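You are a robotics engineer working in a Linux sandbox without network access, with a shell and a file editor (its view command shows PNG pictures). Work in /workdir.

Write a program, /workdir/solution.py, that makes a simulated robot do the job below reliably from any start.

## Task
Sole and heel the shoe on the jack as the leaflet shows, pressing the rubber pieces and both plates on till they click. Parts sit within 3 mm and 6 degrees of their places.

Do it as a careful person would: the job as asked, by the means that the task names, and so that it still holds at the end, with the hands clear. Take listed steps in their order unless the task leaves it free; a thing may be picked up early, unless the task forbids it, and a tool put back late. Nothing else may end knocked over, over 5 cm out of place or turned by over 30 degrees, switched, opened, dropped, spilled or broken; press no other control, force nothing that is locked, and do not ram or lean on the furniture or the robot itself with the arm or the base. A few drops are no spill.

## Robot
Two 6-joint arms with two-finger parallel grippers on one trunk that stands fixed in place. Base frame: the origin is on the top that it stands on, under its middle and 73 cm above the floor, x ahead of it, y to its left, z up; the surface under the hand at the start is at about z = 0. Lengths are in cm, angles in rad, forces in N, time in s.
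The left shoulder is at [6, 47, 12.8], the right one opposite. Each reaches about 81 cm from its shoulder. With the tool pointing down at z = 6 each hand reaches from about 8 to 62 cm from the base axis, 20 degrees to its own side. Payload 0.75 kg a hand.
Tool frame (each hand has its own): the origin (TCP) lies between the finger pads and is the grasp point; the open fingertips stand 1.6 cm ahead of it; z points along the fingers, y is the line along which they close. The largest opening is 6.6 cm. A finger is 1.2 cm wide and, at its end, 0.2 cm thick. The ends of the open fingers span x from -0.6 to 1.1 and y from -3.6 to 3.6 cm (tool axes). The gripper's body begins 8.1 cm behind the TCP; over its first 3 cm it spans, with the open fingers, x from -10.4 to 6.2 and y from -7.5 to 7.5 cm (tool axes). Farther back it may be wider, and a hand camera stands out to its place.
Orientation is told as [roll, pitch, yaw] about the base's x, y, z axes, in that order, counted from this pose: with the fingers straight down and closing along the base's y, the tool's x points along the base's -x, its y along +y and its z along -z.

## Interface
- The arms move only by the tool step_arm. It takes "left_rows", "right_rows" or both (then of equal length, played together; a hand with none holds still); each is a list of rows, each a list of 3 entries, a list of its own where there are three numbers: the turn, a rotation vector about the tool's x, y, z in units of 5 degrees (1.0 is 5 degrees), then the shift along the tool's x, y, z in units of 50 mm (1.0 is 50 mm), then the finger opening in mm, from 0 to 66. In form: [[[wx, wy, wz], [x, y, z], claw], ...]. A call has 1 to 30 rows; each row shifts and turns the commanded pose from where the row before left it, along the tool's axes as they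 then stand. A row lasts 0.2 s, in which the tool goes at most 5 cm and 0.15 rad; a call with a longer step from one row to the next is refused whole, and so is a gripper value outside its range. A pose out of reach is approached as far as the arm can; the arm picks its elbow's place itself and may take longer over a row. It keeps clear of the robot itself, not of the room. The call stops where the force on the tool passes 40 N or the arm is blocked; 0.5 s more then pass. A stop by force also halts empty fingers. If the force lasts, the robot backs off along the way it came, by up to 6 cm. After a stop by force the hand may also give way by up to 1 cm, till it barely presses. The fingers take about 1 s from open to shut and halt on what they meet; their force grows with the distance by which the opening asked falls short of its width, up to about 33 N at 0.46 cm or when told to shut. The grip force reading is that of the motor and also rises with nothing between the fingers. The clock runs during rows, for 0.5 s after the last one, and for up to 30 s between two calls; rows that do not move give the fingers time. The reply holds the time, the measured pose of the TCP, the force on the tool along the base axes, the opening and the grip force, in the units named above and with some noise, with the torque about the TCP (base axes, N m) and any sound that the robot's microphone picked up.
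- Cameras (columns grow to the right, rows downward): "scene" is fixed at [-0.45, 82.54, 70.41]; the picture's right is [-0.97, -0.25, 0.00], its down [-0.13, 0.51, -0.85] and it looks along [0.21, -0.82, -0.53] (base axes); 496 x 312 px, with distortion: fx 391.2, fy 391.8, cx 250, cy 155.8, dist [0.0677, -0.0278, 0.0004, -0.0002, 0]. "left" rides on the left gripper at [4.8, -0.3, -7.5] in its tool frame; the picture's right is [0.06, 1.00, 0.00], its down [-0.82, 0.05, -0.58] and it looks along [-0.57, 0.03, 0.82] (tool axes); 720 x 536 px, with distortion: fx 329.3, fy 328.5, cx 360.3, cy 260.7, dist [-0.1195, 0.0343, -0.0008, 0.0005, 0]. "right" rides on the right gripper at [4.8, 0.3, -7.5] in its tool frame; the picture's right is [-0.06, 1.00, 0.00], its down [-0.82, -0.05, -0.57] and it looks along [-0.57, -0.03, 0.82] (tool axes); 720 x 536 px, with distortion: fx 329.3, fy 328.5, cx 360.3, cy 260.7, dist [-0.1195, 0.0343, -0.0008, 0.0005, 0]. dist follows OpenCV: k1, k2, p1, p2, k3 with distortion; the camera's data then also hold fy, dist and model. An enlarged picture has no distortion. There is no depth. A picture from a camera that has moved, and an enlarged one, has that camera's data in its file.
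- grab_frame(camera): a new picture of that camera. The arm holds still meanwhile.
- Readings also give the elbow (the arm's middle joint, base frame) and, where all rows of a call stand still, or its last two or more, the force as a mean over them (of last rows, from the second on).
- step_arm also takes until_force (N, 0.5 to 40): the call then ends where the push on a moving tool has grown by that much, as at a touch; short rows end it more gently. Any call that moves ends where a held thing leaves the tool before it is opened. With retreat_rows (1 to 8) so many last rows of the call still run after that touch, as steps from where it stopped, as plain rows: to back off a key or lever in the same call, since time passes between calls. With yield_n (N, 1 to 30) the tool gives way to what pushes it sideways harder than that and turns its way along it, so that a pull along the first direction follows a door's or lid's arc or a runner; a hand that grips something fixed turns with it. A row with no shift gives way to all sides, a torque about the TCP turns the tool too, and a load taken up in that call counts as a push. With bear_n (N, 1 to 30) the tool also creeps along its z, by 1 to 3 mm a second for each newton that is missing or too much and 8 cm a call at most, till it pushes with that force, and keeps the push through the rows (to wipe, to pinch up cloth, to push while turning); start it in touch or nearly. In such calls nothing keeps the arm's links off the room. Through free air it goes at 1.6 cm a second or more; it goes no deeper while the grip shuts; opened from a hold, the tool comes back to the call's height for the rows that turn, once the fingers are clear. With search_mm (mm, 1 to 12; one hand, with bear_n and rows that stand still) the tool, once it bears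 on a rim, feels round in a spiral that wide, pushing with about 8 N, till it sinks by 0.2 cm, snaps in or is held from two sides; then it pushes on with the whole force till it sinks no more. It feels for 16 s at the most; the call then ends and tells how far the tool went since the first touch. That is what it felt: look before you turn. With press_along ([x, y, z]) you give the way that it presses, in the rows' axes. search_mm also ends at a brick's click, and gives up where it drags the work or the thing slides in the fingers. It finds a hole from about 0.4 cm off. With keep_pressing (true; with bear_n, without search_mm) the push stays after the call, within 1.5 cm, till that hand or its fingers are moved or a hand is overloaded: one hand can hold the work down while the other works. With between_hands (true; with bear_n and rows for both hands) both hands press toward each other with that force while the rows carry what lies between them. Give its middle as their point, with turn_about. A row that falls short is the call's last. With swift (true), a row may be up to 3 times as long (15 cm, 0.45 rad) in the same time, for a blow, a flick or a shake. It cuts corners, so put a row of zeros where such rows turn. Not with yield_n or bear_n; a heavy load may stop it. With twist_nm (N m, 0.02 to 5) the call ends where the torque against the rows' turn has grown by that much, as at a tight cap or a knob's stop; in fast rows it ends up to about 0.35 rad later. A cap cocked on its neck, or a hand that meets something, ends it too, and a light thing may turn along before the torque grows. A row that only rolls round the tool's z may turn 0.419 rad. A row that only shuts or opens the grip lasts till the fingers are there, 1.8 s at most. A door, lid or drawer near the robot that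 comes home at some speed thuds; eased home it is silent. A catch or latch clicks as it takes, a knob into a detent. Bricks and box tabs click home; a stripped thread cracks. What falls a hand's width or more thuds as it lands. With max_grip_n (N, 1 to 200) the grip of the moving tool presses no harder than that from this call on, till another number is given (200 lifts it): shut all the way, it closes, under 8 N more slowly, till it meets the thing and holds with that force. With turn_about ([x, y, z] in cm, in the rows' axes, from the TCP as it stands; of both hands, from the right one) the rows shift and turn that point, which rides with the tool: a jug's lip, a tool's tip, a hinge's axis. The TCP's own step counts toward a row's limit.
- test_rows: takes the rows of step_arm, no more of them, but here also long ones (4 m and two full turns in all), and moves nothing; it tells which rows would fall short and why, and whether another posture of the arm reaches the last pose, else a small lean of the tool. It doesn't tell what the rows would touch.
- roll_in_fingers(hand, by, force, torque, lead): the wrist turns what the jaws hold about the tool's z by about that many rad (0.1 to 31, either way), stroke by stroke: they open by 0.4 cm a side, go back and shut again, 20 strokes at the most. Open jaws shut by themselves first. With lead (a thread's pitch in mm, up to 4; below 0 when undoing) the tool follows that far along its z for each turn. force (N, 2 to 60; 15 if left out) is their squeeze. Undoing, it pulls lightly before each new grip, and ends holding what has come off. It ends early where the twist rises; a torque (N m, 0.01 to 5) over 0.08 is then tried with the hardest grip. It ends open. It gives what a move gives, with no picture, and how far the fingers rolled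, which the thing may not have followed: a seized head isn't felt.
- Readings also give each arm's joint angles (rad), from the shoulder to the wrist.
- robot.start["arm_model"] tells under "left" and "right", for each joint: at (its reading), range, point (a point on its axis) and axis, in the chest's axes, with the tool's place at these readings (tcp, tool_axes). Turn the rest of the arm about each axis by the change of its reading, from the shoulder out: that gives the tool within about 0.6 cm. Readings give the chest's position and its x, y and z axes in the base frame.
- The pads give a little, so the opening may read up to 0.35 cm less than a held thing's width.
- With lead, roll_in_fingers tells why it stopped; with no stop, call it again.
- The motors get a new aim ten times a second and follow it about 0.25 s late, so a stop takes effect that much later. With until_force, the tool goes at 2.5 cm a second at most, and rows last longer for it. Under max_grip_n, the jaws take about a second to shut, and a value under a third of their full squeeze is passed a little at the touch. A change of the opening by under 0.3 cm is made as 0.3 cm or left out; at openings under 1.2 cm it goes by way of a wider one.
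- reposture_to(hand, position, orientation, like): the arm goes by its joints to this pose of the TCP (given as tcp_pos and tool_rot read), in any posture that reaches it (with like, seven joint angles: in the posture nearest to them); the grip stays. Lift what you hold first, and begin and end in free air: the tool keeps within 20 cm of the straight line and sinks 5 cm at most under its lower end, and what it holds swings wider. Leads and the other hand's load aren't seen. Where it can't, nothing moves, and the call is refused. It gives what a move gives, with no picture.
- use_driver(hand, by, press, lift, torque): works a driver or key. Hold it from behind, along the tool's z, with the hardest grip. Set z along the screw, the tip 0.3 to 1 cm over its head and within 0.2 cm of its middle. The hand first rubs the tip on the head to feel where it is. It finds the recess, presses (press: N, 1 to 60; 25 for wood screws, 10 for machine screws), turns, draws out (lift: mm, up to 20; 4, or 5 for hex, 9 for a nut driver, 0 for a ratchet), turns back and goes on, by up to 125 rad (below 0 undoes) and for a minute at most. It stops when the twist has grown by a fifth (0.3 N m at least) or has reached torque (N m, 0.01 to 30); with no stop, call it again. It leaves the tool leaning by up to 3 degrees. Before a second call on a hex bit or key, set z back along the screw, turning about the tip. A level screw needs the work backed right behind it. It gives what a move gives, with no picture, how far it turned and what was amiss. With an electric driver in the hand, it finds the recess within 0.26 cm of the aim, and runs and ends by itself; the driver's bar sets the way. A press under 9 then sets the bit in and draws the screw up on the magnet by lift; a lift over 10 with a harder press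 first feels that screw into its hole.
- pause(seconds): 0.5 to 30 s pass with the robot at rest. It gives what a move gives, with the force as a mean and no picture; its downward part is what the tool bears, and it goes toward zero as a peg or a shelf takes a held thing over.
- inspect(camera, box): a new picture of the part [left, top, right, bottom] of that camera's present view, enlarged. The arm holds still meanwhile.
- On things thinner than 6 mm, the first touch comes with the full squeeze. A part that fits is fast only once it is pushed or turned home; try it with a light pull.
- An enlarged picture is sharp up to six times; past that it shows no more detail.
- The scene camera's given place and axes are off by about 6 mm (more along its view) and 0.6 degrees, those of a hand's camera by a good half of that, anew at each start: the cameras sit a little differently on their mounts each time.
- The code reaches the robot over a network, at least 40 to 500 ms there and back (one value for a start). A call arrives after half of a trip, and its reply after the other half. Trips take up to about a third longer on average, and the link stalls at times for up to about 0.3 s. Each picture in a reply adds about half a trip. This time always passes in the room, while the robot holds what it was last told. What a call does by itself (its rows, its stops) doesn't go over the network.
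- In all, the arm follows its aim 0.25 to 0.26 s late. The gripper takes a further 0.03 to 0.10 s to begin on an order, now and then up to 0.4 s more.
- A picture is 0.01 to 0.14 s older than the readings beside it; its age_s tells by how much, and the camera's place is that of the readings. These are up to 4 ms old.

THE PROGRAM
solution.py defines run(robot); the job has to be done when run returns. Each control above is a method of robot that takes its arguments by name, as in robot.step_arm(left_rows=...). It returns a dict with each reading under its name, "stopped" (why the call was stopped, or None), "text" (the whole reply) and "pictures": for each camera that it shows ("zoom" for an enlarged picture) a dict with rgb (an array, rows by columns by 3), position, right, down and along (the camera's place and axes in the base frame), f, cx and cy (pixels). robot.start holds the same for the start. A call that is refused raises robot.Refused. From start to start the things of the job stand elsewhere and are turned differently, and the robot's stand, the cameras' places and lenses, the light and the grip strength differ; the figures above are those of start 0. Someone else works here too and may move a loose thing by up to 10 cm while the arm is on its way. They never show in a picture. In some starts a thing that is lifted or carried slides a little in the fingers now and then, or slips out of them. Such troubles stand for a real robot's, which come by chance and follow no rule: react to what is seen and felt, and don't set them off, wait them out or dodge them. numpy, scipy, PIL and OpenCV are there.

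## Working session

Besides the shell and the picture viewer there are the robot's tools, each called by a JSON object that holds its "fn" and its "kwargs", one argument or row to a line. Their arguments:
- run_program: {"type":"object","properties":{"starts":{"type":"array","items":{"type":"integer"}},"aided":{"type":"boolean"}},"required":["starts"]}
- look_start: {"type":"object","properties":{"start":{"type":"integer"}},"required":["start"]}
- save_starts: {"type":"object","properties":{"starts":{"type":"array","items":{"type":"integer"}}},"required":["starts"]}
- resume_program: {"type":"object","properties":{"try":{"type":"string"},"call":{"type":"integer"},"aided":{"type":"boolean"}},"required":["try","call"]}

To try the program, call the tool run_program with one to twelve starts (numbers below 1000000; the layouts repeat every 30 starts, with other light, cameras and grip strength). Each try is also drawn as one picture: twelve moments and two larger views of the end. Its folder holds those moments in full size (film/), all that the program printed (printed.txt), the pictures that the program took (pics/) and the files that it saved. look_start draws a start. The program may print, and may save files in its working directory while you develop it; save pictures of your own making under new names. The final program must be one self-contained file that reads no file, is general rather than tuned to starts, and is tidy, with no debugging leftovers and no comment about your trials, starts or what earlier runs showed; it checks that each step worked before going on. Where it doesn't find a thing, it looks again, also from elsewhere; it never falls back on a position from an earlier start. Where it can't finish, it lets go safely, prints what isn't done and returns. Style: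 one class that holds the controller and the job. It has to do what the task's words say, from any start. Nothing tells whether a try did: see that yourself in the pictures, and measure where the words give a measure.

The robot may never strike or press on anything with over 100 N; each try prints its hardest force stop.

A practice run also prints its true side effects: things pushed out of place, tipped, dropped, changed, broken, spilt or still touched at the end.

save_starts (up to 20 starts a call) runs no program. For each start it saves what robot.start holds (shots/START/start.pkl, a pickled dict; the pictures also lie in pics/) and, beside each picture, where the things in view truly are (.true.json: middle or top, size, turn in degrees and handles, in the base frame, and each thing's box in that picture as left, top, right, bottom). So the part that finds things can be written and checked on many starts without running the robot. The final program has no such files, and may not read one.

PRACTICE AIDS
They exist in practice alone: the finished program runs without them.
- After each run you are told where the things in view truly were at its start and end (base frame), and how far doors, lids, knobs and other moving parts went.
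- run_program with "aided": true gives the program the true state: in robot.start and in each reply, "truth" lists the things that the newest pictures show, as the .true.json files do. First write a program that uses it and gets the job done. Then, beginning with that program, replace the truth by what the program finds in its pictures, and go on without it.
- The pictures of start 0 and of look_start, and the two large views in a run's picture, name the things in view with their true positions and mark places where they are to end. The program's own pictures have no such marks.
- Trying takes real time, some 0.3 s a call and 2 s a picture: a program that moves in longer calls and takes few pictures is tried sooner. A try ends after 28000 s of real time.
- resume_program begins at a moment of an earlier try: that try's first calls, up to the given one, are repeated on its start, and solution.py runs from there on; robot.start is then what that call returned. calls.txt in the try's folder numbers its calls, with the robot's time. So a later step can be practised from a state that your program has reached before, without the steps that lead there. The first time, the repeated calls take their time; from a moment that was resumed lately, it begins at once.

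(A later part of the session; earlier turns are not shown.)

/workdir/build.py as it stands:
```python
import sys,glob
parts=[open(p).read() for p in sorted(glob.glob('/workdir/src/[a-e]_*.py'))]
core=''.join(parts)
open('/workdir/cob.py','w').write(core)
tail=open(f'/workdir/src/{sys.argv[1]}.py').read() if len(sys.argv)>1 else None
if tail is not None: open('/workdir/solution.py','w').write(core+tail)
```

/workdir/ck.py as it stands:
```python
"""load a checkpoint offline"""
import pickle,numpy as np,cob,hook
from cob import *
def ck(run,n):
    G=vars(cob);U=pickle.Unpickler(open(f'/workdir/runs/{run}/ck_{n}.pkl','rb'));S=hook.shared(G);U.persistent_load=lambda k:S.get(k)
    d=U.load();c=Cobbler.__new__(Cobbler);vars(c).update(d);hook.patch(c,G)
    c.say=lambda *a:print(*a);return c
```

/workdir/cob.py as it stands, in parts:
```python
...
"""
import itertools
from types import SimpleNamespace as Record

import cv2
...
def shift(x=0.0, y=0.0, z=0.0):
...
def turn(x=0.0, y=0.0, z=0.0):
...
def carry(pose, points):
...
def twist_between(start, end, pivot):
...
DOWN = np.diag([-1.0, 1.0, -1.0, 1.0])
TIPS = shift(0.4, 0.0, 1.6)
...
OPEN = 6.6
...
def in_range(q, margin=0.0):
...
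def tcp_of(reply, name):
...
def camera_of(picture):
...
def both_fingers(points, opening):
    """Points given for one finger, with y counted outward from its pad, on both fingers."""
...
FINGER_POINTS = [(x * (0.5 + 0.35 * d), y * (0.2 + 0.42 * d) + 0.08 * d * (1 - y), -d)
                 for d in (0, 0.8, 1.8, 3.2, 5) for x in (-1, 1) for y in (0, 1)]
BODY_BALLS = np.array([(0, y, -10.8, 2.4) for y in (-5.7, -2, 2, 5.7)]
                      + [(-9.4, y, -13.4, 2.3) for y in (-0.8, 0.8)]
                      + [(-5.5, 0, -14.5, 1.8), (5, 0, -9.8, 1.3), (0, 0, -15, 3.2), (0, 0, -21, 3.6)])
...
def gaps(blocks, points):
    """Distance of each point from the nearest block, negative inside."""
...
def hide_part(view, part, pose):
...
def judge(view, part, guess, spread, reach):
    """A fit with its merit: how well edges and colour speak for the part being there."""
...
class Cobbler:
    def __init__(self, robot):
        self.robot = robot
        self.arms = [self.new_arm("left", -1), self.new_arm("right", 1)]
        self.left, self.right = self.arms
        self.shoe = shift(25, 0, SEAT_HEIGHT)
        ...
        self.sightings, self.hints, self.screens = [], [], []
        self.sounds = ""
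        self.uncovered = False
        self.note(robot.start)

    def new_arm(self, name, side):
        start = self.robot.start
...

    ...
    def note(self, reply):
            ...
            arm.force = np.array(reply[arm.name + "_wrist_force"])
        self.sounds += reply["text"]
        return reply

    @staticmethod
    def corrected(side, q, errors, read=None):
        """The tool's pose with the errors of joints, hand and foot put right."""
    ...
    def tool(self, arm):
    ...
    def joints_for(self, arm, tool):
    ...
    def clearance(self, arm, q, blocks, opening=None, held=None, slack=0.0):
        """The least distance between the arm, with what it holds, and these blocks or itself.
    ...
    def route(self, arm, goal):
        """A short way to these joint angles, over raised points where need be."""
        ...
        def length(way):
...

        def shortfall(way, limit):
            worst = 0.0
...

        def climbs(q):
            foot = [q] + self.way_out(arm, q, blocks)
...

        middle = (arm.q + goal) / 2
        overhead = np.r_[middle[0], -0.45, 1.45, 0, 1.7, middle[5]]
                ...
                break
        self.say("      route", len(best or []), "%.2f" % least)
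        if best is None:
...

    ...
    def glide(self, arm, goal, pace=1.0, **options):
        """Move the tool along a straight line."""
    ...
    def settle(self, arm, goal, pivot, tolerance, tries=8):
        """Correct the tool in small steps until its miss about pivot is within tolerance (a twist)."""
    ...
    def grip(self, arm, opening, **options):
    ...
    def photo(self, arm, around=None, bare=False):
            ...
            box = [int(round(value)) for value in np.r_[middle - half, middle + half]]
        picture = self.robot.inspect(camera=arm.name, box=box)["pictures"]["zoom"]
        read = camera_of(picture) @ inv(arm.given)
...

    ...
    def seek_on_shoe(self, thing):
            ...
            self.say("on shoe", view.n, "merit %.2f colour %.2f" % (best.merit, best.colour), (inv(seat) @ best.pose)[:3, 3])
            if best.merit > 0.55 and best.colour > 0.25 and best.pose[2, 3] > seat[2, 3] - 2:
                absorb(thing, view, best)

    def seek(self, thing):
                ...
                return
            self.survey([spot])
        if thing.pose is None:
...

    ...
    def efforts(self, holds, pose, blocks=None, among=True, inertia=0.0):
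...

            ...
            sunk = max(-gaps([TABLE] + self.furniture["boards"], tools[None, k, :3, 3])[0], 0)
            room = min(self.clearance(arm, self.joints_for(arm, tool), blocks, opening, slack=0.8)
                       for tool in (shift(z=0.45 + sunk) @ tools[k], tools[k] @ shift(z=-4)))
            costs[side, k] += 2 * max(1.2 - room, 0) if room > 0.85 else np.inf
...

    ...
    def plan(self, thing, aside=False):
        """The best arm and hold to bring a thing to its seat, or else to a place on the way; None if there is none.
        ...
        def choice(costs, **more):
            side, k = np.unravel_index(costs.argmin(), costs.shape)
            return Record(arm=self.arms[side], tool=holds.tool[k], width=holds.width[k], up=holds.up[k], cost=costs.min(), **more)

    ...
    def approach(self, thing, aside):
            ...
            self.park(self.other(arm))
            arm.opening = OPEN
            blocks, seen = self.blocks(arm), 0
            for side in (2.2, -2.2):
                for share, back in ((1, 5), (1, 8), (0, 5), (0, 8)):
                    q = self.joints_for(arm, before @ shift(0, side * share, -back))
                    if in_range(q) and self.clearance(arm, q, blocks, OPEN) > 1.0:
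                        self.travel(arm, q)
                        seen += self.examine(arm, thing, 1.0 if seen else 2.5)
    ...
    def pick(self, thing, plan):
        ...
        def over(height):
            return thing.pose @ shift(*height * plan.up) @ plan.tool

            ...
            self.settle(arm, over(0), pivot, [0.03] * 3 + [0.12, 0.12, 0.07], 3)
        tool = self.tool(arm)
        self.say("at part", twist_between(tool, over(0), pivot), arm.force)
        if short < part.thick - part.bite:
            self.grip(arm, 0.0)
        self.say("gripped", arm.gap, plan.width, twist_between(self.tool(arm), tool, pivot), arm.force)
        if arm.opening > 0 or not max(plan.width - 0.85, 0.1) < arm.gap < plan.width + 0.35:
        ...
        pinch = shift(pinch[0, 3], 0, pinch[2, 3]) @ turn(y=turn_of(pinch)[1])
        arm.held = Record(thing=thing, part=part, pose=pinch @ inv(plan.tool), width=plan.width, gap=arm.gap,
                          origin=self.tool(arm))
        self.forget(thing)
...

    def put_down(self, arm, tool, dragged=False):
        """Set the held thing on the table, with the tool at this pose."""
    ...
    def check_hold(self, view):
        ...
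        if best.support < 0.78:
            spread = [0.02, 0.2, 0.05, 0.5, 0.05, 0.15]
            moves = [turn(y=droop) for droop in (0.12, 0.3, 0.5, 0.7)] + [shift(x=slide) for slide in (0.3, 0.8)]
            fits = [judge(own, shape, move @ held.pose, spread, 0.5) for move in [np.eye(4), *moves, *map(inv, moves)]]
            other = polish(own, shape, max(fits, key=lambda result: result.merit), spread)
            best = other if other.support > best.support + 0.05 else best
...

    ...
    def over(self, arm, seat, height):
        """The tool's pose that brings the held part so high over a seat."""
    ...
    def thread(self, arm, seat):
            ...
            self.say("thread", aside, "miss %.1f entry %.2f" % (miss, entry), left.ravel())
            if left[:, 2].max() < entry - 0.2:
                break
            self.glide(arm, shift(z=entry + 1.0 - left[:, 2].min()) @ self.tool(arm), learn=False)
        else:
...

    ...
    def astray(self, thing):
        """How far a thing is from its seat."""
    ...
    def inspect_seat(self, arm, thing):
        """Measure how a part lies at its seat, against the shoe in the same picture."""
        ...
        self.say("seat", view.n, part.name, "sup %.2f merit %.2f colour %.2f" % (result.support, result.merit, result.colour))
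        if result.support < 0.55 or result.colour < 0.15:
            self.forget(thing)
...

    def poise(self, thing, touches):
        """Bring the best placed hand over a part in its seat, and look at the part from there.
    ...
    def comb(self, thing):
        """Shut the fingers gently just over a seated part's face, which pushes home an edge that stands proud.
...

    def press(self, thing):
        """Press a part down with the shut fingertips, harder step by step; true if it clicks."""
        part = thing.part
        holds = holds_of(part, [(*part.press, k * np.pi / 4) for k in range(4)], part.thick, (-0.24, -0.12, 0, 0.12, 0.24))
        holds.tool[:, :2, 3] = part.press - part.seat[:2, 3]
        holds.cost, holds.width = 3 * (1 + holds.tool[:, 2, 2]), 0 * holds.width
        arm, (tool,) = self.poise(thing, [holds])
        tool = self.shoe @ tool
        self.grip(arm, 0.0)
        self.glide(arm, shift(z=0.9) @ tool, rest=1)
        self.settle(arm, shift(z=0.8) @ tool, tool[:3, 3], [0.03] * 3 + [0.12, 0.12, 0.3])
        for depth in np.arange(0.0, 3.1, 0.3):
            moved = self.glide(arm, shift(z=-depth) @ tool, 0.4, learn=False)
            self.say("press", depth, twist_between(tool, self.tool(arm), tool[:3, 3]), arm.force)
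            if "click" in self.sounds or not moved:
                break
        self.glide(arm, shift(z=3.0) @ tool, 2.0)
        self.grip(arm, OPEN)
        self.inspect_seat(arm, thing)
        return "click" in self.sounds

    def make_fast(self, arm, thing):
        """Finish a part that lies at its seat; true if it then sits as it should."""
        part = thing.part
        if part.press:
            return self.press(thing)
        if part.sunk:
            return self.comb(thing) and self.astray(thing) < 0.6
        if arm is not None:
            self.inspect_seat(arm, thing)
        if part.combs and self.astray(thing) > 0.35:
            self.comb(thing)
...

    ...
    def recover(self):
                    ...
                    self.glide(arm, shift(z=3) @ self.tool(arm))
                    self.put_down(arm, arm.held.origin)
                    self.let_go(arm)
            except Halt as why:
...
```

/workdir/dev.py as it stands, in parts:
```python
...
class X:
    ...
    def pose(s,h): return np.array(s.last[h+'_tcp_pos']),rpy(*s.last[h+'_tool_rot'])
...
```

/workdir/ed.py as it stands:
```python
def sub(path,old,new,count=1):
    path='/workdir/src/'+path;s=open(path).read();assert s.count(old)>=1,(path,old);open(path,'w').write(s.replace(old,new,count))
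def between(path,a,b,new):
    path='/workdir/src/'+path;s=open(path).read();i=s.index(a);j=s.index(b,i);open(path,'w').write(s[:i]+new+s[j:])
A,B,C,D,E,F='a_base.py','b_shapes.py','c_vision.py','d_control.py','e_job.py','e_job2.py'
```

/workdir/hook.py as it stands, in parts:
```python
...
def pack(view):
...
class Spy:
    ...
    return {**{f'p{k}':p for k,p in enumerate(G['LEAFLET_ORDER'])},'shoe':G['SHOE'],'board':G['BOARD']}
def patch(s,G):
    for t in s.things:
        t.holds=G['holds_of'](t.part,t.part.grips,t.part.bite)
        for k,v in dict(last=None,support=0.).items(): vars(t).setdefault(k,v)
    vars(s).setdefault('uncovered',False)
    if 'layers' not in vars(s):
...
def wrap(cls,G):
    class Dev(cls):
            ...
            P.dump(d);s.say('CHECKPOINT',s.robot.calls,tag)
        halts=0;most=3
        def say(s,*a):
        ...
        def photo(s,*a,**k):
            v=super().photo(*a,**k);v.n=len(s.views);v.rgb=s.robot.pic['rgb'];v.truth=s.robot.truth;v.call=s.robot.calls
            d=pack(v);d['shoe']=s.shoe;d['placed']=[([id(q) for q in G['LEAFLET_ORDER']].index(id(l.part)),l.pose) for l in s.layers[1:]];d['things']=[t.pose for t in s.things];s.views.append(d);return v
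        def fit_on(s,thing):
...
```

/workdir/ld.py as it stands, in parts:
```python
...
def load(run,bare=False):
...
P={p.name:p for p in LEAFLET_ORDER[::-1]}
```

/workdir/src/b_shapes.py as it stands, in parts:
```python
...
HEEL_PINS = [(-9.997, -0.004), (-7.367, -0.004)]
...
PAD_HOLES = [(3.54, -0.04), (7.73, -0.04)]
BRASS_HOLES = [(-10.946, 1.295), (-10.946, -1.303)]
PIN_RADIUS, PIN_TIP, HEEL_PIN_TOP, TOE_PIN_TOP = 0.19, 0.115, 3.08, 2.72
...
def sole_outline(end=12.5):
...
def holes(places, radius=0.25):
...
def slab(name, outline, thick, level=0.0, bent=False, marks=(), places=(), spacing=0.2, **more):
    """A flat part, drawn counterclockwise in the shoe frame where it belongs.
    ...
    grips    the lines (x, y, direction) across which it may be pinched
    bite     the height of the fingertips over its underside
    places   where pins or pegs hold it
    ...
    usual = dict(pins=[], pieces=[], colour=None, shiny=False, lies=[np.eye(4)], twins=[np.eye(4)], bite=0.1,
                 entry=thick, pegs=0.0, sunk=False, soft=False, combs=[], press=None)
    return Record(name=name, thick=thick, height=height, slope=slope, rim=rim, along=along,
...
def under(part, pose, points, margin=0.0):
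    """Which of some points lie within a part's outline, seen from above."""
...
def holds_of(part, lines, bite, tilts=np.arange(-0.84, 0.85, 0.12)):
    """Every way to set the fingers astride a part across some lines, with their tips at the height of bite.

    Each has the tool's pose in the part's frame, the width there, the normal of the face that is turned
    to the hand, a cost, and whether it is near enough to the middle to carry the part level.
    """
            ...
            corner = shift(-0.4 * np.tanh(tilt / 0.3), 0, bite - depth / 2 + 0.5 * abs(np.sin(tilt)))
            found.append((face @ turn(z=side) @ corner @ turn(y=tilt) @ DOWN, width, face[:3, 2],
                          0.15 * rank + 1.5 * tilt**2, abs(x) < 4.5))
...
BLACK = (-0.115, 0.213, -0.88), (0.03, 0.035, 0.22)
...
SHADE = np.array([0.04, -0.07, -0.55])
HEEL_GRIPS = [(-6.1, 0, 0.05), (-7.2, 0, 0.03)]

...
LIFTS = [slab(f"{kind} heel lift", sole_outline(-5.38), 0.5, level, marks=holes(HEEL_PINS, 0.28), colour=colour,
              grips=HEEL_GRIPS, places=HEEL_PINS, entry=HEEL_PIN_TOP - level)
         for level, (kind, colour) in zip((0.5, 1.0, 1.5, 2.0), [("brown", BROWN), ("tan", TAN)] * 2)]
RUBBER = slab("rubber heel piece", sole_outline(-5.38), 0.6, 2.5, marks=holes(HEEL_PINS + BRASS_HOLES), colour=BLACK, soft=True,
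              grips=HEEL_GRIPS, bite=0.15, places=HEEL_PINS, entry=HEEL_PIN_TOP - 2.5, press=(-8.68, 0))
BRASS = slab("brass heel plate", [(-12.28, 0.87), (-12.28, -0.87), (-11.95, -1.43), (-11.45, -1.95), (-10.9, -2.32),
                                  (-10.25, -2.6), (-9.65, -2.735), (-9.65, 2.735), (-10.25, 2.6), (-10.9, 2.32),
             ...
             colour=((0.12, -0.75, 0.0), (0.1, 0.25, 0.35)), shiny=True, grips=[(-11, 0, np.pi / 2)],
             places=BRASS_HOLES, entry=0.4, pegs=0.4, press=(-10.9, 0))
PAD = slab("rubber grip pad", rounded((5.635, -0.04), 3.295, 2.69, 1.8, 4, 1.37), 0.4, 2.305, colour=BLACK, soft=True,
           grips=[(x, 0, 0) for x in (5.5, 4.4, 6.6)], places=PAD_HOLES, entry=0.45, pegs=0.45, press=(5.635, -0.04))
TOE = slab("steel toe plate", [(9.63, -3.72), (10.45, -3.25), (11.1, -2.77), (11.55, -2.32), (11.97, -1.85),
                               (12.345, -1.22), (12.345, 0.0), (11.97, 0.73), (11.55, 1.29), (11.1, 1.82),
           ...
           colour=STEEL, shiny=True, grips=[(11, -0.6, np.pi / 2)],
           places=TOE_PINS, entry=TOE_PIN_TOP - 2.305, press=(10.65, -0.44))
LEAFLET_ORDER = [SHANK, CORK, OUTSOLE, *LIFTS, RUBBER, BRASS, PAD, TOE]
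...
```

View /workdir/v/a.png

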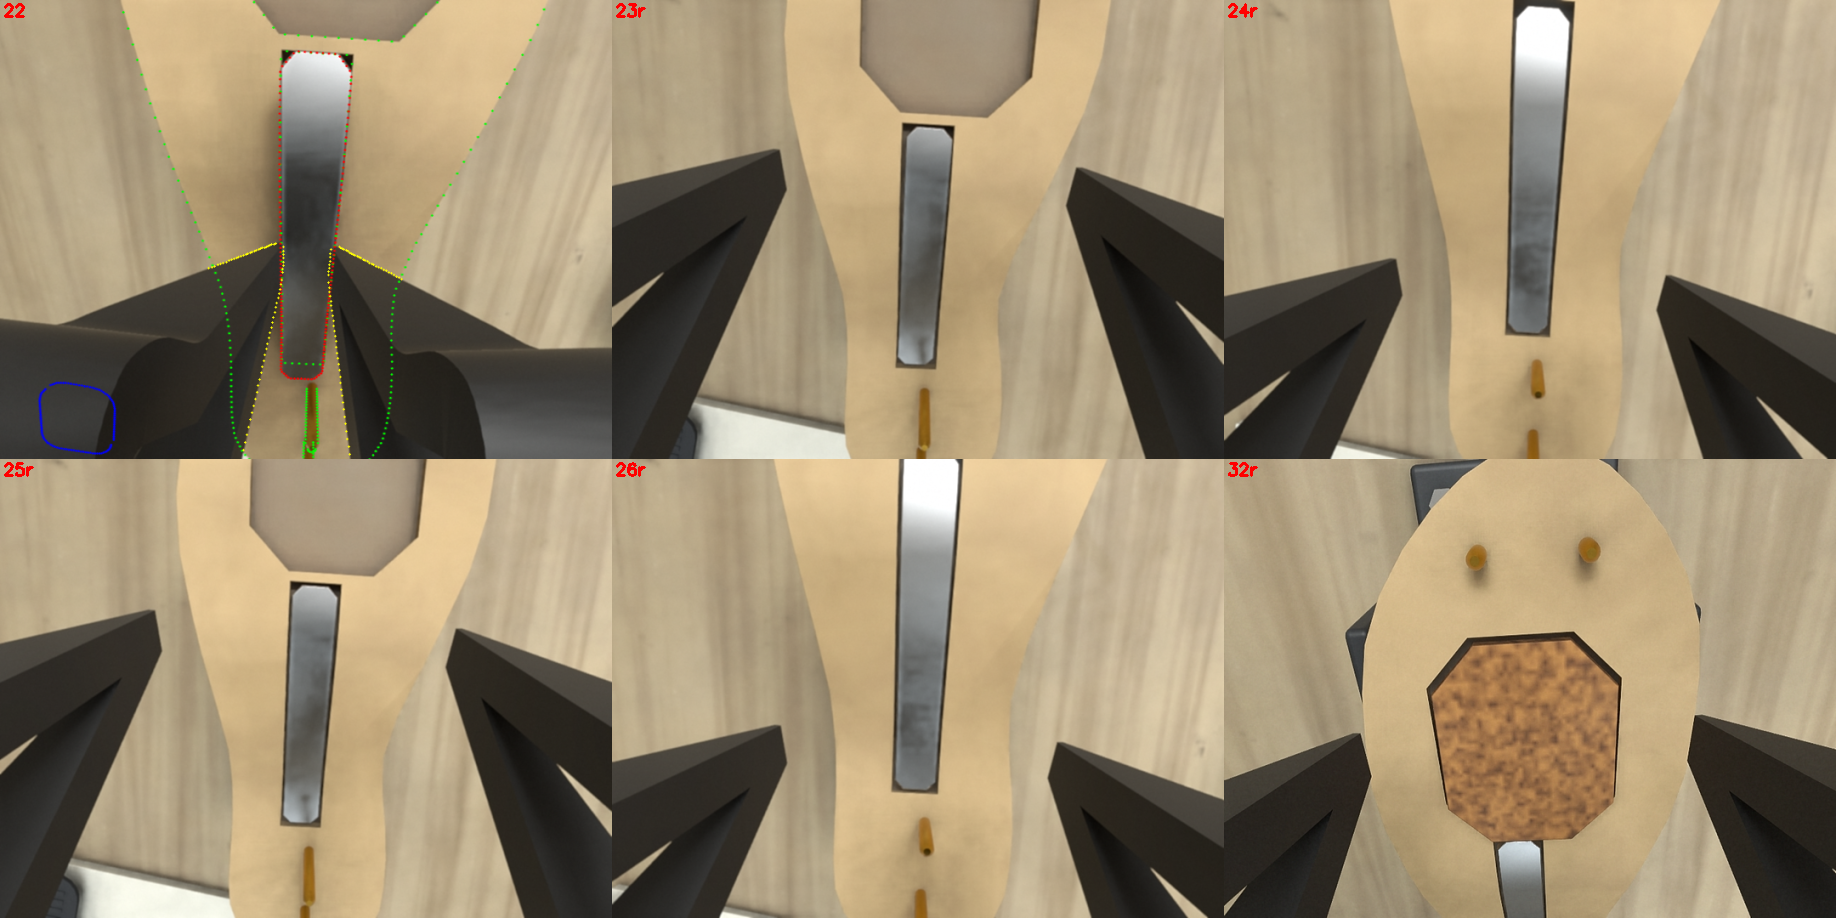

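```bash
cd /workdir
cp -r src src_v3; head -30 runs/024_start2/calls.txt; python - <<'E'
import re,collections
L=[l.split() for l in open('/workdir/runs/024_start2/calls.txt')]
L=[l for l in L if l[0].isdigit()]
T=collections.Counter();N=collections.Counter();p=0
for l in L[:411]:
    t=float(l[1]);T[l[3]]+=t-p;N[l[3]]+=1;p=t
print(T,N,p)
E
grep -E "CHECKPOINT" runs/024_start2/log.txt; grep -E "CHECKPOINT" runs/024_start0/log.txt; nproc; uptime
```

```text
1 1.0 s reposture_to
2 3.8 s step_arm
3 7.7 s step_arm
4 7.9 s inspect
5 12.3 s step_arm
6 12.5 s inspect
7 16.2 s step_arm
8 16.4 s inspect
9 20.7 s step_arm
10 20.9 s inspect
11 25.1 s step_arm
12 25.4 s inspect
13 29.9 s step_arm
14 30.9 s reposture_to
15 35.3 s step_arm
16 35.5 s inspect
17 41.5 s step_arm
18 41.7 s inspect
19 45.2 s step_arm
20 45.4 s inspect
21 53.1 s step_arm
22 55.3 s step_arm
23 55.5 s inspect
24 61.1 s step_arm
25 65.3 s step_arm
26 65.5 s inspect
27 68.1 s step_arm
28 68.3 s inspect
29 71.4 s step_arm
30 71.6 s inspect
Counter({'step_arm': 709.7, 'inspect': 20.59999999999996, 'reposture_to': 3.7999999999999545}) Counter({'step_arm': 311, 'inspect': 96, 'reposture_to': 4}) 734.1
[44 t=98 r=145] CHECKPOINT 44 steel shank
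[103 t=206 r=296] CHECKPOINT 103 cork filler
[158 t=304 r=451] CHECKPOINT 158 leather outsole
[187 t=348 r=538] CHECKPOINT 187 brown heel lift
[214 t=395 r=626] CHECKPOINT 214 tan heel lift
[239 t=432 r=700] CHECKPOINT 239 brown heel lift
[297 t=531 r=896] CHECKPOINT 297 tan heel lift
[365 t=652 r=1084] CHECKPOINT 365 rubber heel piece
[40 t=90 r=136] CHECKPOINT 40 steel shank
[89 t=183 r=259] CHECKPOINT 89 cork filler
[131 t=256 r=398] CHECKPOINT 131 leather outsole
2
 20:33:53 up  4:29,  0 users,  load average: 0.10, 0.06, 0.07
```

```bash
cd /workdir && cat > t7.py <<'E'
from ld import *
import glob
# colour likeness of the empty hollows
for run,ns in (('024_start0',range(1,30)),('024_start2',range(1,34))):
    V,st=load(run)
    tab={}
    for v in V:
        if v.table is not None: tab[v.armname]=v.table
    for n in ns:
        v=V[n];v.table=tab[v.armname];v.shade=1.
        if v.held: hide_part(v,P[v.held[0]],v.tool@v.held[1])
        o=[]
        for part in (SHANK,CORK):
            seat=v.shoe@part.seat;shape=Record(**{**vars(part),'thick':0.});top=shift(z=part.thick)
            r=judge(v,shape,seat@top,[.02]*3+[.25,.25,.1],.3)
            if r.seen>.6 and r.support>.4:o.append('%s sup %.2f col %.2f'%(part.name,r.support,r.colour))
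        if o: print(run,n,o)
E
python t7.py
```

```text
024_start0 1 ['steel shank sup 0.59 col 0.14', 'cork filler sup 0.66 col 0.02']
024_start0 2 ['steel shank sup 0.61 col 0.10', 'cork filler sup 0.65 col 0.02']
024_start0 3 ['steel shank sup 0.63 col 0.12', 'cork filler sup 0.80 col 0.02']
024_start0 4 ['steel shank sup 0.61 col 0.11', 'cork filler sup 0.81 col 0.02']
024_start0 5 ['cork filler sup 0.58 col 0.03']
024_start0 6 ['steel shank sup 0.58 col 0.08', 'cork filler sup 0.66 col 0.03']
024_start0 7 ['steel shank sup 0.59 col 0.06', 'cork filler sup 0.84 col 0.03']
024_start0 8 ['steel shank sup 0.58 col 0.06', 'cork filler sup 0.84 col 0.02']
024_start0 14 ['cork filler sup 0.86 col 0.02']
024_start0 19 ['steel shank sup 0.60 col 0.09']
024_start0 21 ['steel shank sup 0.88 col 0.67']
024_start0 22 ['steel shank sup 0.57 col 0.59']
024_start0 26 ['cork filler sup 0.86 col 0.02']
024_start0 28 ['cork filler sup 0.87 col 0.89']
024_start0 29 ['cork filler sup 0.84 col 0.88']
024_start2 1 ['steel shank sup 0.74 col 0.13', 'cork filler sup 0.80 col 0.02']
024_start2 2 ['steel shank sup 0.57 col 0.12', 'cork filler sup 0.82 col 0.02']
024_start2 3 ['steel shank sup 0.64 col 0.11', 'cork filler sup 0.80 col 0.02']
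024_start2 4 ['steel shank sup 0.59 col 0.10', 'cork filler sup 0.77 col 0.02']
024_start2 6 ['steel shank sup 0.59 col 0.08', 'cork filler sup 0.80 col 0.03']
024_start2 7 ['steel shank sup 0.57 col 0.07', 'cork filler sup 0.83 col 0.03']
024_start2 8 ['steel shank sup 0.58 col 0.07', 'cork filler sup 0.78 col 0.02']
024_start2 16 ['steel shank sup 0.82 col 0.15', 'cork filler sup 0.84 col 0.02']
024_start2 21 ['steel shank sup 0.41 col 0.07']
024_start2 23 ['steel shank sup 0.75 col 0.69']
024_start2 24 ['steel shank sup 0.68 col 0.69']
024_start2 25 ['steel shank sup 0.80 col 0.74']
024_start2 26 ['steel shank sup 0.76 col 0.68']
024_start2 30 ['cork filler sup 0.86 col 0.02']
024_start2 32 ['cork filler sup 0.58 col 0.86']
024_start2 33 ['cork filler sup 0.82 col 0.89']
```

```bash
cd /workdir && cat > t.py <<'E'
from ed import *
# 1. the camera's place as the readings have it, from a steady pair
between(D,"        self.arms = [self.new_arm","        self.left, self.right",'''        rest = robot.pause(seconds=1.0)
        self.arms = [self.new_arm("left", -1, rest), self.new_arm("right", 1, rest)]
''')
sub(D,"        self.note(robot.start)\n","        self.note(rest)\n")
between(D,"    def new_arm","                      errors=",'''    def new_arm(self, name, side, rest):
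        """All that is known of an arm; given is where the readings put its camera, mount where it truly is."""
        lens = self.robot.grab_frame(camera=name)["pictures"][name]
        given = inv(tcp_of(rest, name)) @ camera_of(lens)
        return Record(name=name, side=side, lens=lens, given=given, mount=inv(TIPS) @ given,
''')
# sounds
sub(D,'''        self.sounds = ""
        self.uncovered = False''','''        self.clicked = self.uncovered = False''')
sub(D,'''        self.sounds += reply["text"]
        return reply
''','''        return self.listen(reply)

    def listen(self, reply):
        """A catch snaps as it takes and pops as it lets go."""
        for sound in re.findall("snap|click|pop", " ".join(re.findall("heard:.*", reply["text"]))):
            self.clicked = sound != "pop"
        return reply
''')
sub(A,"import itertools\n","import itertools\nimport re\n")
sub(D,"picture = self.robot.inspect(camera=arm.name, box=box)[","picture = self.listen(self.robot.inspect(camera=arm.name, box=box))[")
# 2. heel pieces by their widest place
sub(B,"HEEL_GRIPS = [(-6.1, 0, 0.05), (-7.2, 0, 0.03)]","HEEL = dict(grips=[(-8.45, 0, 0), (-7.8, 0, 0.01)], gate=-6.1, places=HEEL_PINS)")
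sub(B,"grips=HEEL_GRIPS, places=HEEL_PINS, entry=HEEL_PIN_TOP - level)","entry=HEEL_PIN_TOP - level, **HEEL)")
between(B,"RUBBER = slab","BRASS = slab",'''RUBBER = slab("rubber heel piece", sole_outline(-5.38), 0.6, 2.5, marks=holes(HEEL_PINS + BRASS_HOLES), colour=BLACK,
              soft=True, bite=0.15, entry=HEEL_PIN_TOP - 2.5, press=[(-8.68, 0), *HEEL_PINS], **HEEL)
''')
sub(B,"press=(-10.9, 0))","press=[(-10.9, 0), *BRASS_HOLES])")
sub(B,"pegs=0.45, press=(5.635, -0.04))","pegs=0.45,\n           press=[(5.635, -0.04), *PAD_HOLES])")
sub(B,"press=(10.65, -0.44))","press=[(10.65, -0.44), (10.65, 0.1), (10.65, -1.0)])")
sub(B,"    bite     the height","    gate     the x at which the fingers come down, where the grips are nearly too wide for them\n    bite     the height")
sub(B,"combs=[], press=None)","combs=[], press=[], gate=None)")
sub(B,'''    Each has the tool's pose in the part's frame, the width there, the normal of the face that is turned
    to the hand, a cost, and whether it is near enough to the middle to carry the part level.''','''    Each has the tool's pose in the part's frame, its pose as it comes down, the width there, the normal of the
    face that is turned to the hand, a cost, and whether it is near enough to the middle to carry the part level.''')
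between(B,"            found.append((face @ turn(z=side)","\n\nTAN =",'''            tool = face @ turn(z=side) @ corner @ turn(y=tilt) @ DOWN
            gate = tool if part.gate is None else shift(part.gate - part.seat[0, 3] - x) @ tool
            found.append((tool, gate, width, face[:3, 2], 0.15 * rank + 1.5 * tilt**2, abs(x) < 4.5))
    return Record(**dict(zip(("tool", "gate", "width", "up", "cost", "firm"), map(np.array, zip(*found)))))
''')
sub(F,'''            room = min(self.clearance(arm, self.joints_for(arm, tool), blocks, opening, slack=0.8)
                       for tool in (shift(z=0.45 + sunk) @ tools[k], tools[k] @ shift(z=-4)))''','''            way = [pose @ holds.gate[k] @ shift(z=-4), shift(z=0.45 + sunk) @ tools[k]]
            way += [shift(z=0.45 + sunk) @ pose @ holds.gate[k]] * bool((holds.gate[k] != holds.tool[k]).any())
            room = min(self.clearance(arm, self.joints_for(arm, tool), blocks, opening, slack=0.8) for tool in way)''')
sub(F,"tool=holds.tool[k], width=holds.width[k], up=holds.up[k], cost=costs.min(), **more)","tool=holds.tool[k], gate=holds.gate[k], width=holds.width[k],\n                          up=holds.up[k], cost=costs.min(), **more)")
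sub(F,"return thing.pose @ shift(*height * plan.up) @ plan.tool","return thing.pose @ shift(*height * plan.up) @ plan.gate")
sub(F,'''        tool = self.tool(arm)
        self.say("at part", twist_between(tool, over(0), pivot), arm.force)
        if short < part.thick - part.bite:
            self.grip(arm, 0.0)
''','''        astride = short < part.thick - part.bite
        if astride and part.gate is not None:
            self.glide(arm, thing.pose @ plan.tool, 0.6, rest=1, learn=False)
            self.settle(arm, thing.pose @ plan.tool, pivot, [0.04] * 3 + [0.25, 0.25, 0.1], 3)
        tool = self.tool(arm)
        self.say("at part", twist_between(tool, thing.pose @ plan.tool, pivot), arm.force)
        if astride:
            self.grip(arm, 0.0)
''')
sub(F,"width=plan.width, gap=arm.gap,\n                          origin=self.tool(arm))","width=plan.width, gap=arm.gap,\n                          origin=thing.pose, taken=self.tool(arm))")
sub(F,"                    self.put_down(arm, arm.held.origin)\n",'''                    back = arm.held.origin @ inv(arm.held.pose)
                    self.put_down(arm, back if in_range(self.joints_for(arm, back)) else arm.held.taken)
''')
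# 3. routes
between(D,"        def shortfall(way, limit):","        def climbs",'''        @functools.cache
        def shortfall(start, end):
            """How much room is lacking on one leg; the need for it grows with the distance from both ends."""
            worst = 0.0
            for q in np.linspace(start, end, int(length(np.array([start, end])) / 2.5) + 2)[1:]:
                place = self.corrected(arm.side, q, arm.errors)[:3, 3]
                need = min([2.5] + [room - 0.3 + 0.2 * norm(place - tip) for room, tip in zip(rooms, places)])
                worst = max(worst, need - self.clearance(arm, q, blocks, held=arm.held))
                if worst >= least:
                    break
            return worst

''')
between(D,"        middle = (arm.q + goal) / 2","        self.say(\"      route\"",'''        def overhead(waist, roll):
            return np.r_[waist, -0.45, 1.45, 0, 1.7, roll]

        middle = (arm.q + goal) / 2
        crossings = [[], [overhead(middle[0], middle[5])]]
        crossings += [[overhead(waist, arm.q[5]), overhead(waist, goal[5])] for waist in (middle[0], middle[0] / 2, 0)]
        ways = [up + over + down[::-1] for up, down, over in itertools.product(climbs(arm.q), climbs(goal), crossings)]
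        best, least = None, 2.0
        for way in sorted(ways, key=length):
            legs = list(zip(map(tuple, way), map(tuple, way[1:])))
            if all(shortfall(*leg) < least for leg in legs):
                best, least = way, max(shortfall(*leg) for leg in legs)
            if least == 0:
                break
''')
sub(A,"import itertools\n","import functools\nimport itertools\n")
# 5. hold
between(F,"            spread = [0.02, 0.2, 0.05, 0.5","            other = polish",'''            spread = [0.02, 0.06, 0.05, 0.3, 0.05, 0.15]
            moves = [turn(y=droop) for droop in np.arange(-0.75, 0.76, 0.6 / max(held.part.size, 6))]
            moves += [shift(x=slide) for slide in np.arange(-1.5, 1.6, 0.3)]
            fits = [judge(own, shape, move @ held.pose, spread, 0.25) for move in moves]
''')
# 6. thread
sub(F,'''            if left[:, 2].max() < entry - 0.2:
                break
            self.glide(arm, shift(z=entry + 1.0 - left[:, 2].min()) @ self.tool(arm), learn=False)''','''            if left[:, 2].max() < entry - 0.2 and np.abs(left[:, :2]).max() < 0.5 and np.ptp(left[:, 2]) < 0.6:
                break
            self.glide(arm, shift(z=entry + 1.0 - left[:, 2].min()) @ self.tool(arm), learn=False)''')
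# seats
sub(F,"if result.support < 0.55 or result.colour < 0.15:","if result.support < 0.55 or result.colour < (0.3 if part.sunk else 0.15):")
sub(F,"return self.comb(thing) and self.astray(thing) < 0.6","return self.comb(thing)")
between(F,"    def press(self, thing):","    def make_fast",'''    def press(self, thing):
        """Press a part down with the shut fingertips, harder step by step and at one spot after another, till it clicks."""
        part, touches = thing.part, []
        for spot in part.press:
            holds = holds_of(part, [(*spot, k * np.pi / 4) for k in range(4)], part.thick, np.arange(-0.24, 0.25, 0.12))
            holds.tool[:, :2, 3] = spot - part.seat[:2, 3]
            holds.gate, holds.cost, holds.width = holds.tool, (1 + holds.tool[:, 2, 2]), 0 * holds.width
            touches.append(holds)
        arm, tools = self.poise(thing, touches)
        self.grip(arm, 0.0)
        for tool, deepest in zip(self.shoe @ tools, (3.0, 4.2, 4.2)):
            self.glide(arm, shift(z=0.9) @ tool, rest=1)
            self.settle(arm, shift(z=0.8) @ tool, tool[:3, 3], [0.03] * 3 + [0.12, 0.12, 0.3])
            for depth in np.arange(0.2, deepest + 0.1, 0.4):
                moved = self.glide(arm, shift(z=-depth) @ tool, 0.4, learn=False)
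                self.say("press", depth, twist_between(tool, self.tool(arm), tool[:3, 3]), arm.force)
                if self.clicked or not moved or norm(self.tool(arm)[:2, 3] - tool[:2, 3]) > 0.8:
                    break
            self.glide(arm, shift(z=1.5) @ tool, 1.5, learn=False)
            if self.clicked:
                break
        arm.opening = OPEN
        self.glide(arm, shift(z=2.0) @ self.tool(arm), 2.0)

''')
sub(F,'''        if part.press:
            return self.press(thing)
''','''        if part.press:
            if not self.clicked:
                self.press(thing)
            if not self.clicked:
                self.poise(thing, self.pressings(part))
            return self.clicked
''')
between(F,"    def press(self, thing):","        self.grip(arm, 0.0)\n        for tool, deep",'''    def press(self, thing):
        """Press a part with the shut fingertips, harder step by step and at one spot after another; true if it clicks."""
        part, touches = thing.part, []
        for spot in part.press:
            holds = holds_of(part, [(*spot, k * np.pi / 4) for k in range(4)], part.thick, np.arange(-0.24, 0.25, 0.12))
            holds.tool[:, :2, 3] = spot - part.seat[:2, 3]
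            holds.gate, holds.cost, holds.width = holds.tool, 1 + holds.tool[:, 2, 2], 0 * holds.width
            touches.append(holds)
        arm, tools = self.poise(thing, touches)
''')
sub(F,'''        arm.opening = OPEN
        self.glide(arm, shift(z=2.0) @ self.tool(arm), 2.0)

''','''        arm.opening = OPEN
        self.glide(arm, shift(z=2.0) @ self.tool(arm), 2.0)
        if not self.clicked:
            self.inspect_seat(arm, thing)
        return self.clicked

''')
sub(F,'''            if not self.clicked:
                self.press(thing)
            if not self.clicked:
                self.poise(thing, self.pressings(part))
            return self.clicked
''','''            return self.clicked or self.press(thing)
''')
sub(F,'''        self.sounds = ""
        for _ in range(14):
            try:
''','''        self.clicked = False
        for _ in range(14):
            if part.press and self.clicked:
                break
            try:
''')
sub(E,"        self.survey","        self.survey") if False else None
sub(F,'''            if best.merit > 0.55 and best.colour > 0.25 and best.pose[2, 3] > seat[2, 3] - 2:
''','''            # The bare shoe has the outsole's shape and colour, but it shows the shank.
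            shank = judge(view, SHANK, self.shoe @ SHANK.seat, [0.01] * 3 + [0.2] * 3, 0.3)
            bare = part is OUTSOLE and shank.colour > 0.3 and under(part, best.pose, [shank.pose[:3, 3]])[0]
            if best.merit > 0.55 and best.colour > 0.3 and best.pose[2, 3] > seat[2, 3] - 2 and not bare:
''')
s=open('hook.py').read()
s=s.replace("d=pack(v);d['shoe']","(lambda w:s.say('      readgap',w) if np.abs(w[3:]).max()>.05 else 0)(G['twist_between'](v.arm.read,v.read,v.read[:3,3]));d=pack(v);d['shoe']")
s=s.replace("vars(s).setdefault('uncovered',False)","vars(s).setdefault('uncovered',False);vars(s).setdefault('clicked',False)")
s=s.replace("patch(s,G)\n            s.note","patch(s,G)\n            s.note")
open('hook.py','w').write(s)
E
python t.py && python build.py x_first && cat > t7.py <<'E'
from ck import *
import time
from ld import load
c=ck('024_start0',131)
V,st=load('024_start0')
v=V[35];t=c.things[2];t.pose=V[36].things[2]
p=c.plan(t);arm=p.arm;print(p.cost,p.tool[:3,3])
tool=shift(z=3.2)@t.pose@p.tool;arm.q=c.joints_for(arm,tool);arm.gap=5.55
arm.held=Record(thing=t,part=t.part,pose=inv(p.tool));t.pose=None
c.right.q=np.r_[0.0, -0.45, 1.6, 0.0, 1.85,0]
goal=V[42].q
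t0=time.time();r=c.route(arm,goal);print(time.time()-t0,arm.q);print(np.array(r))
E
python t7.py
```

```text
0.21166723810891705 [-3.633  0.284 -1.181]
      route 5 1.13
0.26004719734191895 [ 1.251  0.277  1.803  0.124  1.195 -2.363]
[[ 1.251  0.187  1.679  0.117  1.407 -2.336]
 [ 1.228 -0.45   1.45   0.     1.7   -2.363]
 [ 1.228 -0.45   1.45   0.     1.7   -0.428]
 [ 1.204  0.19   1.47   0.178  1.077 -0.428]]
```

```bash
cd /workdir && cat >> t7.py <<'E'
blocks=c.blocks(arm)
print('tool',tool[:3,3],'outsole heel/toe',carry(tool@arm.held.pose,[(-12.5,0,-1),(12.5,0,0.8)]))
way=[arm.q]+list(r)
for a,b in zip(way,way[1:]):
    for q in np.linspace(a,b,8)[1:]:
        T=c.corrected(arm.side,q,arm.errors)
        P={'body':(carry(T,BODY_BALLS[:,:3]),BODY_BALLS[:,3]),'held':(carry(T@arm.held.pose,OUTSOLE.rim[::6]),0),'fing':(carry(T,both_fingers(FINGER_POINTS,5.5)),0)}
        o=[]
        for k,(p,rad) in P.items():
            g=np.array([(gaps([b_],p)-rad).min() for b_ in blocks]);o.append('%s %.2f b%d'%(k,g.min(),g.argmin()))
        print(T[:3,3],'%.2f'%c.clearance(arm,q,blocks,held=arm.held),o)
    print()
for k,b in enumerate(blocks[:32]): print(k,inv(b[0])[:3,3],b[1])
E
python t7.py
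```

```text
0.21166723810891705 [-3.633  0.284 -1.181]
      route 5 1.13
0.27295494079589844 [ 1.251  0.277  1.803  0.124  1.195 -2.363]
[[ 1.251  0.187  1.679  0.117  1.407 -2.336]
 [ 1.228 -0.45   1.45   0.     1.7   -2.363]
 [ 1.228 -0.45   1.45   0.     1.7   -0.428]
 [ 1.204  0.19   1.47   0.178  1.077 -0.428]]
tool [15.859 11.234  4.223] outsole heel/toe [[23.875  7.741  5.729]
 [ 1.286 18.426  3.781]]
[15.878 11.153  5.203] 1.29 ['body 2.06 b11', 'held 1.29 b11', 'fing 3.22 b30']
[15.89  11.099  6.19 ] 1.24 ['body 2.34 b11', 'held 1.24 b11', 'fing 3.88 b30']
[15.897 11.071  7.186] 1.21 ['body 2.87 b11', 'held 1.21 b11', 'fing 4.63 b30']
[15.897 11.071  8.187] 1.21 ['body 3.57 b11', 'held 1.21 b11', 'fing 5.44 b30']
[15.891 11.098  9.195] 1.24 ['body 4.37 b11', 'held 1.24 b11', 'fing 6.30 b30']
[15.878 11.152 10.207] 1.29 ['body 5.25 b11', 'held 1.29 b11', 'fing 7.19 b30']
[15.859 11.234 11.223] 1.37 ['body 5.69 b4', 'held 1.37 b11', 'fing 7.32 b4']

[16.29  11.407 15.542] 3.99 ['body 6.83 b4', 'held 3.99 b11', 'fing 7.63 b4']
[16.562 12.065 19.844] 6.65 ['body 7.40 b4', 'held 6.65 b4', 'fing 8.00 b4']
[16.668 13.203 24.069] 7.60 ['body 7.60 b4', 'held 7.73 b4', 'fing 8.59 b4']
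[16.606 14.81  28.157] 8.30 ['body 8.30 b4', 'held 9.17 b4', 'fing 9.60 b4']
[16.374 16.868 32.05 ] 9.72 ['body 9.72 b4', 'held 10.99 b4', 'fing 11.14 b4']
[15.975 19.351 35.69 ] 9.97 ['body 11.92 b4', 'held 13.20 b4', 'fing 13.28 b4']
[15.411 22.229 39.024] 9.40 ['body 14.82 b4', 'held 15.79 b4', 'fing 15.98 b4']

[15.428 22.327 38.983] 9.40 ['body 15.19 b4', 'held 13.75 b4', 'fing 15.69 b4']
[15.415 22.423 38.939] 9.40 ['body 16.03 b4', 'held 11.38 b4', 'fing 15.90 b4']
[15.374 22.511 38.894] 8.72 ['body 15.63 b4', 'held 8.72 b4', 'fing 16.59 b4']
[15.308 22.584 38.851] 6.19 ['body 13.89 b4', 'held 6.19 b4', 'fing 17.67 b4']
[15.222 22.636 38.814] 4.13 ['body 12.82 b4', 'held 4.13 b4', 'fing 18.86 b4']
[15.123 22.663 38.786] 3.65 ['body 12.66 b4', 'held 3.65 b4', 'fing 18.69 b4']
[15.017 22.663 38.769] 5.63 ['body 12.90 b4', 'held 5.63 b4', 'fing 17.54 b4']

[15.981 18.722 36.89 ] 4.87 ['body 10.18 b4', 'held 4.87 b4', 'fing 14.09 b4']
[16.902 14.971 34.651] 5.55 ['body 8.47 b4', 'held 5.55 b4', 'fing 11.16 b4']
[17.779 11.442 32.072] 6.48 ['body 8.09 b4', 'held 6.48 b4', 'fing 9.07 b4']
[18.614  8.165 29.177] 7.42 ['body 7.58 b4', 'held 7.42 b4', 'fing 8.21 b4']
[19.406  5.169 25.989] 6.53 ['body 6.53 b4', 'held 8.37 b4', 'fing 8.66 b4']
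[20.157  2.479 22.532] 6.54 ['body 6.54 b4', 'held 7.09 b25', 'fing 7.32 b25']
[20.864  0.119 18.833] 3.93 ['body 7.29 b4', 'held 3.93 b25', 'fing 4.25 b25']

0 [ 30.   0. -25.] [ 90. 120.  25.]
1 [  0.071 -46.852  28.27 ] [ 5.5  5.  16.5]
2 [ 13.156 -47.179  49.127] [ 4.   5.  16.5]
3 [ 29.236 -46.872  45.653] [ 9.5  8.  12.5]
4 [-7.25  0.   40.  ] [12.75  5.5  40.  ]
5 [ 0.75 47.    1.  ] [14.75  9.5   1.  ]
6 [ 6. 47.  8.] [6. 6. 8.]
7 [  0.75 -47.     1.  ] [14.75  9.5   1.  ]
8 [  6. -47.   8.] [6. 6. 8.]
9 [27.529 -5.709  0.809] [12.6   4.7   0.75]
10 [27.529 -5.709  5.184] [11.     3.     5.125]
11 [27.538  5.898  9.559] [0.893 2.742 3.75 ]
12 [27.533  4.112  9.559] [0.893 3.077 3.75 ]
13 [27.531  2.327  9.559] [0.893 3.081 3.75 ]
14 [27.545  0.541  9.559] [0.893 3.018 3.75 ]
15 [27.715 -1.911  9.78 ] [0.907 2.908 3.75 ]
16 [27.906 -4.237 10.384] [0.943 3.019 3.75 ]
17 [27.867 -6.023 10.99 ] [0.943 3.388 3.75 ]
18 [27.756 -7.163 11.271] [0.903 3.897 3.75 ]
19 [27.618 -8.388 11.364] [0.893 4.349 3.75 ]
20 [ 27.529 -10.173  11.364] [0.893 4.496 3.75 ]
21 [ 27.476 -11.959  11.364] [0.893 4.463 3.75 ]
22 [ 27.362 -13.745  11.364] [0.893 4.324 3.75 ]
23 [ 27.228 -15.53   11.364] [0.893 3.962 3.75 ]
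24 [ 27.067 -17.316  11.364] [0.893 2.955 3.75 ]
25 [27.537  2.973 14.849] [1.505 0.19  1.54 ]
26 [ 27.075 -16.327  14.669] [0.19  1.386 1.36 ]
27 [ 57.212 -24.271  10.671] [21.5  14.5   5.25]
28 [21.657 25.896  0.4  ] [14.   9.   0.4]
29 [ 28.75  -35.116   0.4  ] [14.   9.   0.4]
30 [18.987 19.311  1.8  ] [2.2 2.2 1.8]
31 [14.769 32.922  0.9  ] [1.55 1.55 0.9 ]
```

```bash
cd /workdir && sed -i 's/halts=0;most=3/halts=0;most=4/' hook.py && python build.py x_first && python -m pyflakes cob.py 2>/dev/null; python -c "import cob"
```

```text
(no output)
```

{"fn": "run_program", "kwargs": {
  "starts": [0,1]
}}

```text
start 0: the program ran to its end; ended at 1362 s after 855 calls; force stops 0; side effects: none; picture: runs/025_start0/film.png
truly, at the start (base frame, cm): steel shank middle [40.0, 4.9, 0.3], turned -137.0 degrees; cork filler middle [28.2, 26.1, 2.0], turned -73.0 degrees; leather outsole middle [12.9, 15.5, 1.2], turned 155.0 degrees; brown heel lift middle [25.0, -25.0, 2.1], turned -101.0 degrees; tan heel lift middle [34.2, -26.8, 2.1], turned -101.0 degrees; brown heel lift middle [32.4, -35.8, 2.1], turned -101.0 degrees; tan heel lift middle [23.2, -34.0, 2.1], turned -101.0 degrees; rubber heel piece middle [21.4, -43.0, 2.1], turned -101.0 degrees; brass heel plate middle [31.1, -42.3, 1.8], turned -101.0 degrees; steel toe plate middle [30.1, -47.9, 2.0], turned -101.0 degrees; rubber grip pad middle [30.9, 17.3, 1.8], turned -73.0 degrees; lasted shoe middle [27.5, -6.0, 10.3], turned -90.0 degrees; heel parts board middle [27.7, -35.1, 0.9], turned -101.0 degrees; leaflet middle [57.0, -24.6, 13.3], turned -93.0 degrees; sole parts board middle [22.0, 25.8, 1.8], turned -73.0 degrees
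truly, at the end (base frame, cm): steel shank middle [27.9, -4.1, 13.9], turned -91.0 degrees; cork filler middle [27.2, -11.8, 14.8], turned -91.0 degrees; leather outsole middle [27.5, -6.0, 14.4], turned -91.0 degrees; brown heel lift middle [27.6, 3.0, 15.0], turned -90.0 degrees; tan heel lift middle [27.6, 3.0, 15.5], turned -90.0 degrees; brown heel lift middle [27.6, 3.0, 14.0], turned -90.0 degrees; tan heel lift middle [27.5, 2.9, 14.5], turned -90.0 degrees; rubber heel piece middle [21.4, -43.0, 2.1], turned -101.0 degrees; brass heel plate middle [31.1, -42.3, 1.8], turned -101.0 degrees; steel toe plate middle [30.1, -47.9, 2.0], turned -101.0 degrees; rubber grip pad middle [30.9, 17.3, 1.8], turned -73.0 degrees; heel parts board middle [27.7, -35.1, 0.9], turned -101.0 degrees; leaflet middle [57.0, -24.6, 13.3], turned -93.0 degrees; sole parts board middle [22.0, 25.8, 1.8], turned -73.0 degrees; lasted shoe middle [27.4, -6.0, 10.3], turned -91.0 degrees
failed ['rubber heel piece']

start 1: the program ran to its end; ended at 652 s after 405 calls; force stops 0; side effects: none; picture: runs/025_start1/film.png
truly, at the start (base frame, cm): steel shank middle [40.0, 41.2, 0.9], turned 179.0 degrees; cork filler middle [37.0, 32.5, 2.0], turned -90.0 degrees; leather outsole middle [17.1, 27.8, 0.8], turned -76.0 degrees; brown heel lift middle [24.0, -17.1, 2.1], turned -107.0 degrees; tan heel lift middle [32.9, -19.8, 2.1], turned -107.0 degrees; brown heel lift middle [30.2, -28.6, 2.1], turned -107.0 degrees; tan heel lift middle [21.3, -25.9, 2.1], turned -107.0 degrees; rubber heel piece middle [18.6, -34.7, 2.1], turned -107.0 degrees; brass heel plate middle [28.3, -34.9, 1.8], turned -107.0 degrees; steel toe plate middle [26.7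, -40.4, 2.0], turned -107.0 degrees; rubber grip pad middle [37.0, 23.3, 1.8], turned -90.0 degrees; lasted shoe middle [27.5, 4.0, 10.3], turned -90.0 degrees; heel parts board middle [25.7, -27.4, 0.9], turned -107.0 degrees; leaflet middle [54.0, -11.6, 13.3], turned -79.0 degrees; sole parts board middle [31.0, 34.0, 1.8], turned -90.0 degrees
truly, at the end (base frame, cm): steel shank middle [27.9, 5.9, 13.9], turned -90.0 degrees; cork filler middle [27.4, -1.8, 14.8], turned -90.0 degrees; leather outsole middle [27.5, 4.0, 14.4], turned -90.0 degrees; brown heel lift middle [27.5, 12.9, 14.0], turned -90.0 degrees; tan heel lift middle [32.9, -19.8, 2.1], turned -107.0 degrees; brown heel lift middle [30.2, -28.6, 2.1], turned -107.0 degrees; tan heel lift middle [21.3, -25.9, 2.1], turned -107.0 degrees; rubber heel piece middle [18.6, -34.7, 2.1], turned -107.0 degrees; brass heel plate middle [28.3, -34.9, 1.8], turned -107.0 degrees; steel toe plate middle [26.7, -40.4, 2.0], turned -107.0 degrees; rubber grip pad middle [37.0, 23.3, 1.8], turned -90.0 degrees; heel parts board middle [25.7, -27.4, 0.9], turned -107.0 degrees; lasted shoe middle [27.5, 4.0, 10.3], turned -90.0 degrees; sole parts board middle [31.0, 34.0, 1.8], turned -90.0 degrees; leaflet middle [54.0, -11.6, 13.3], turned -79.0 degrees
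failed ['tan heel lift']
```

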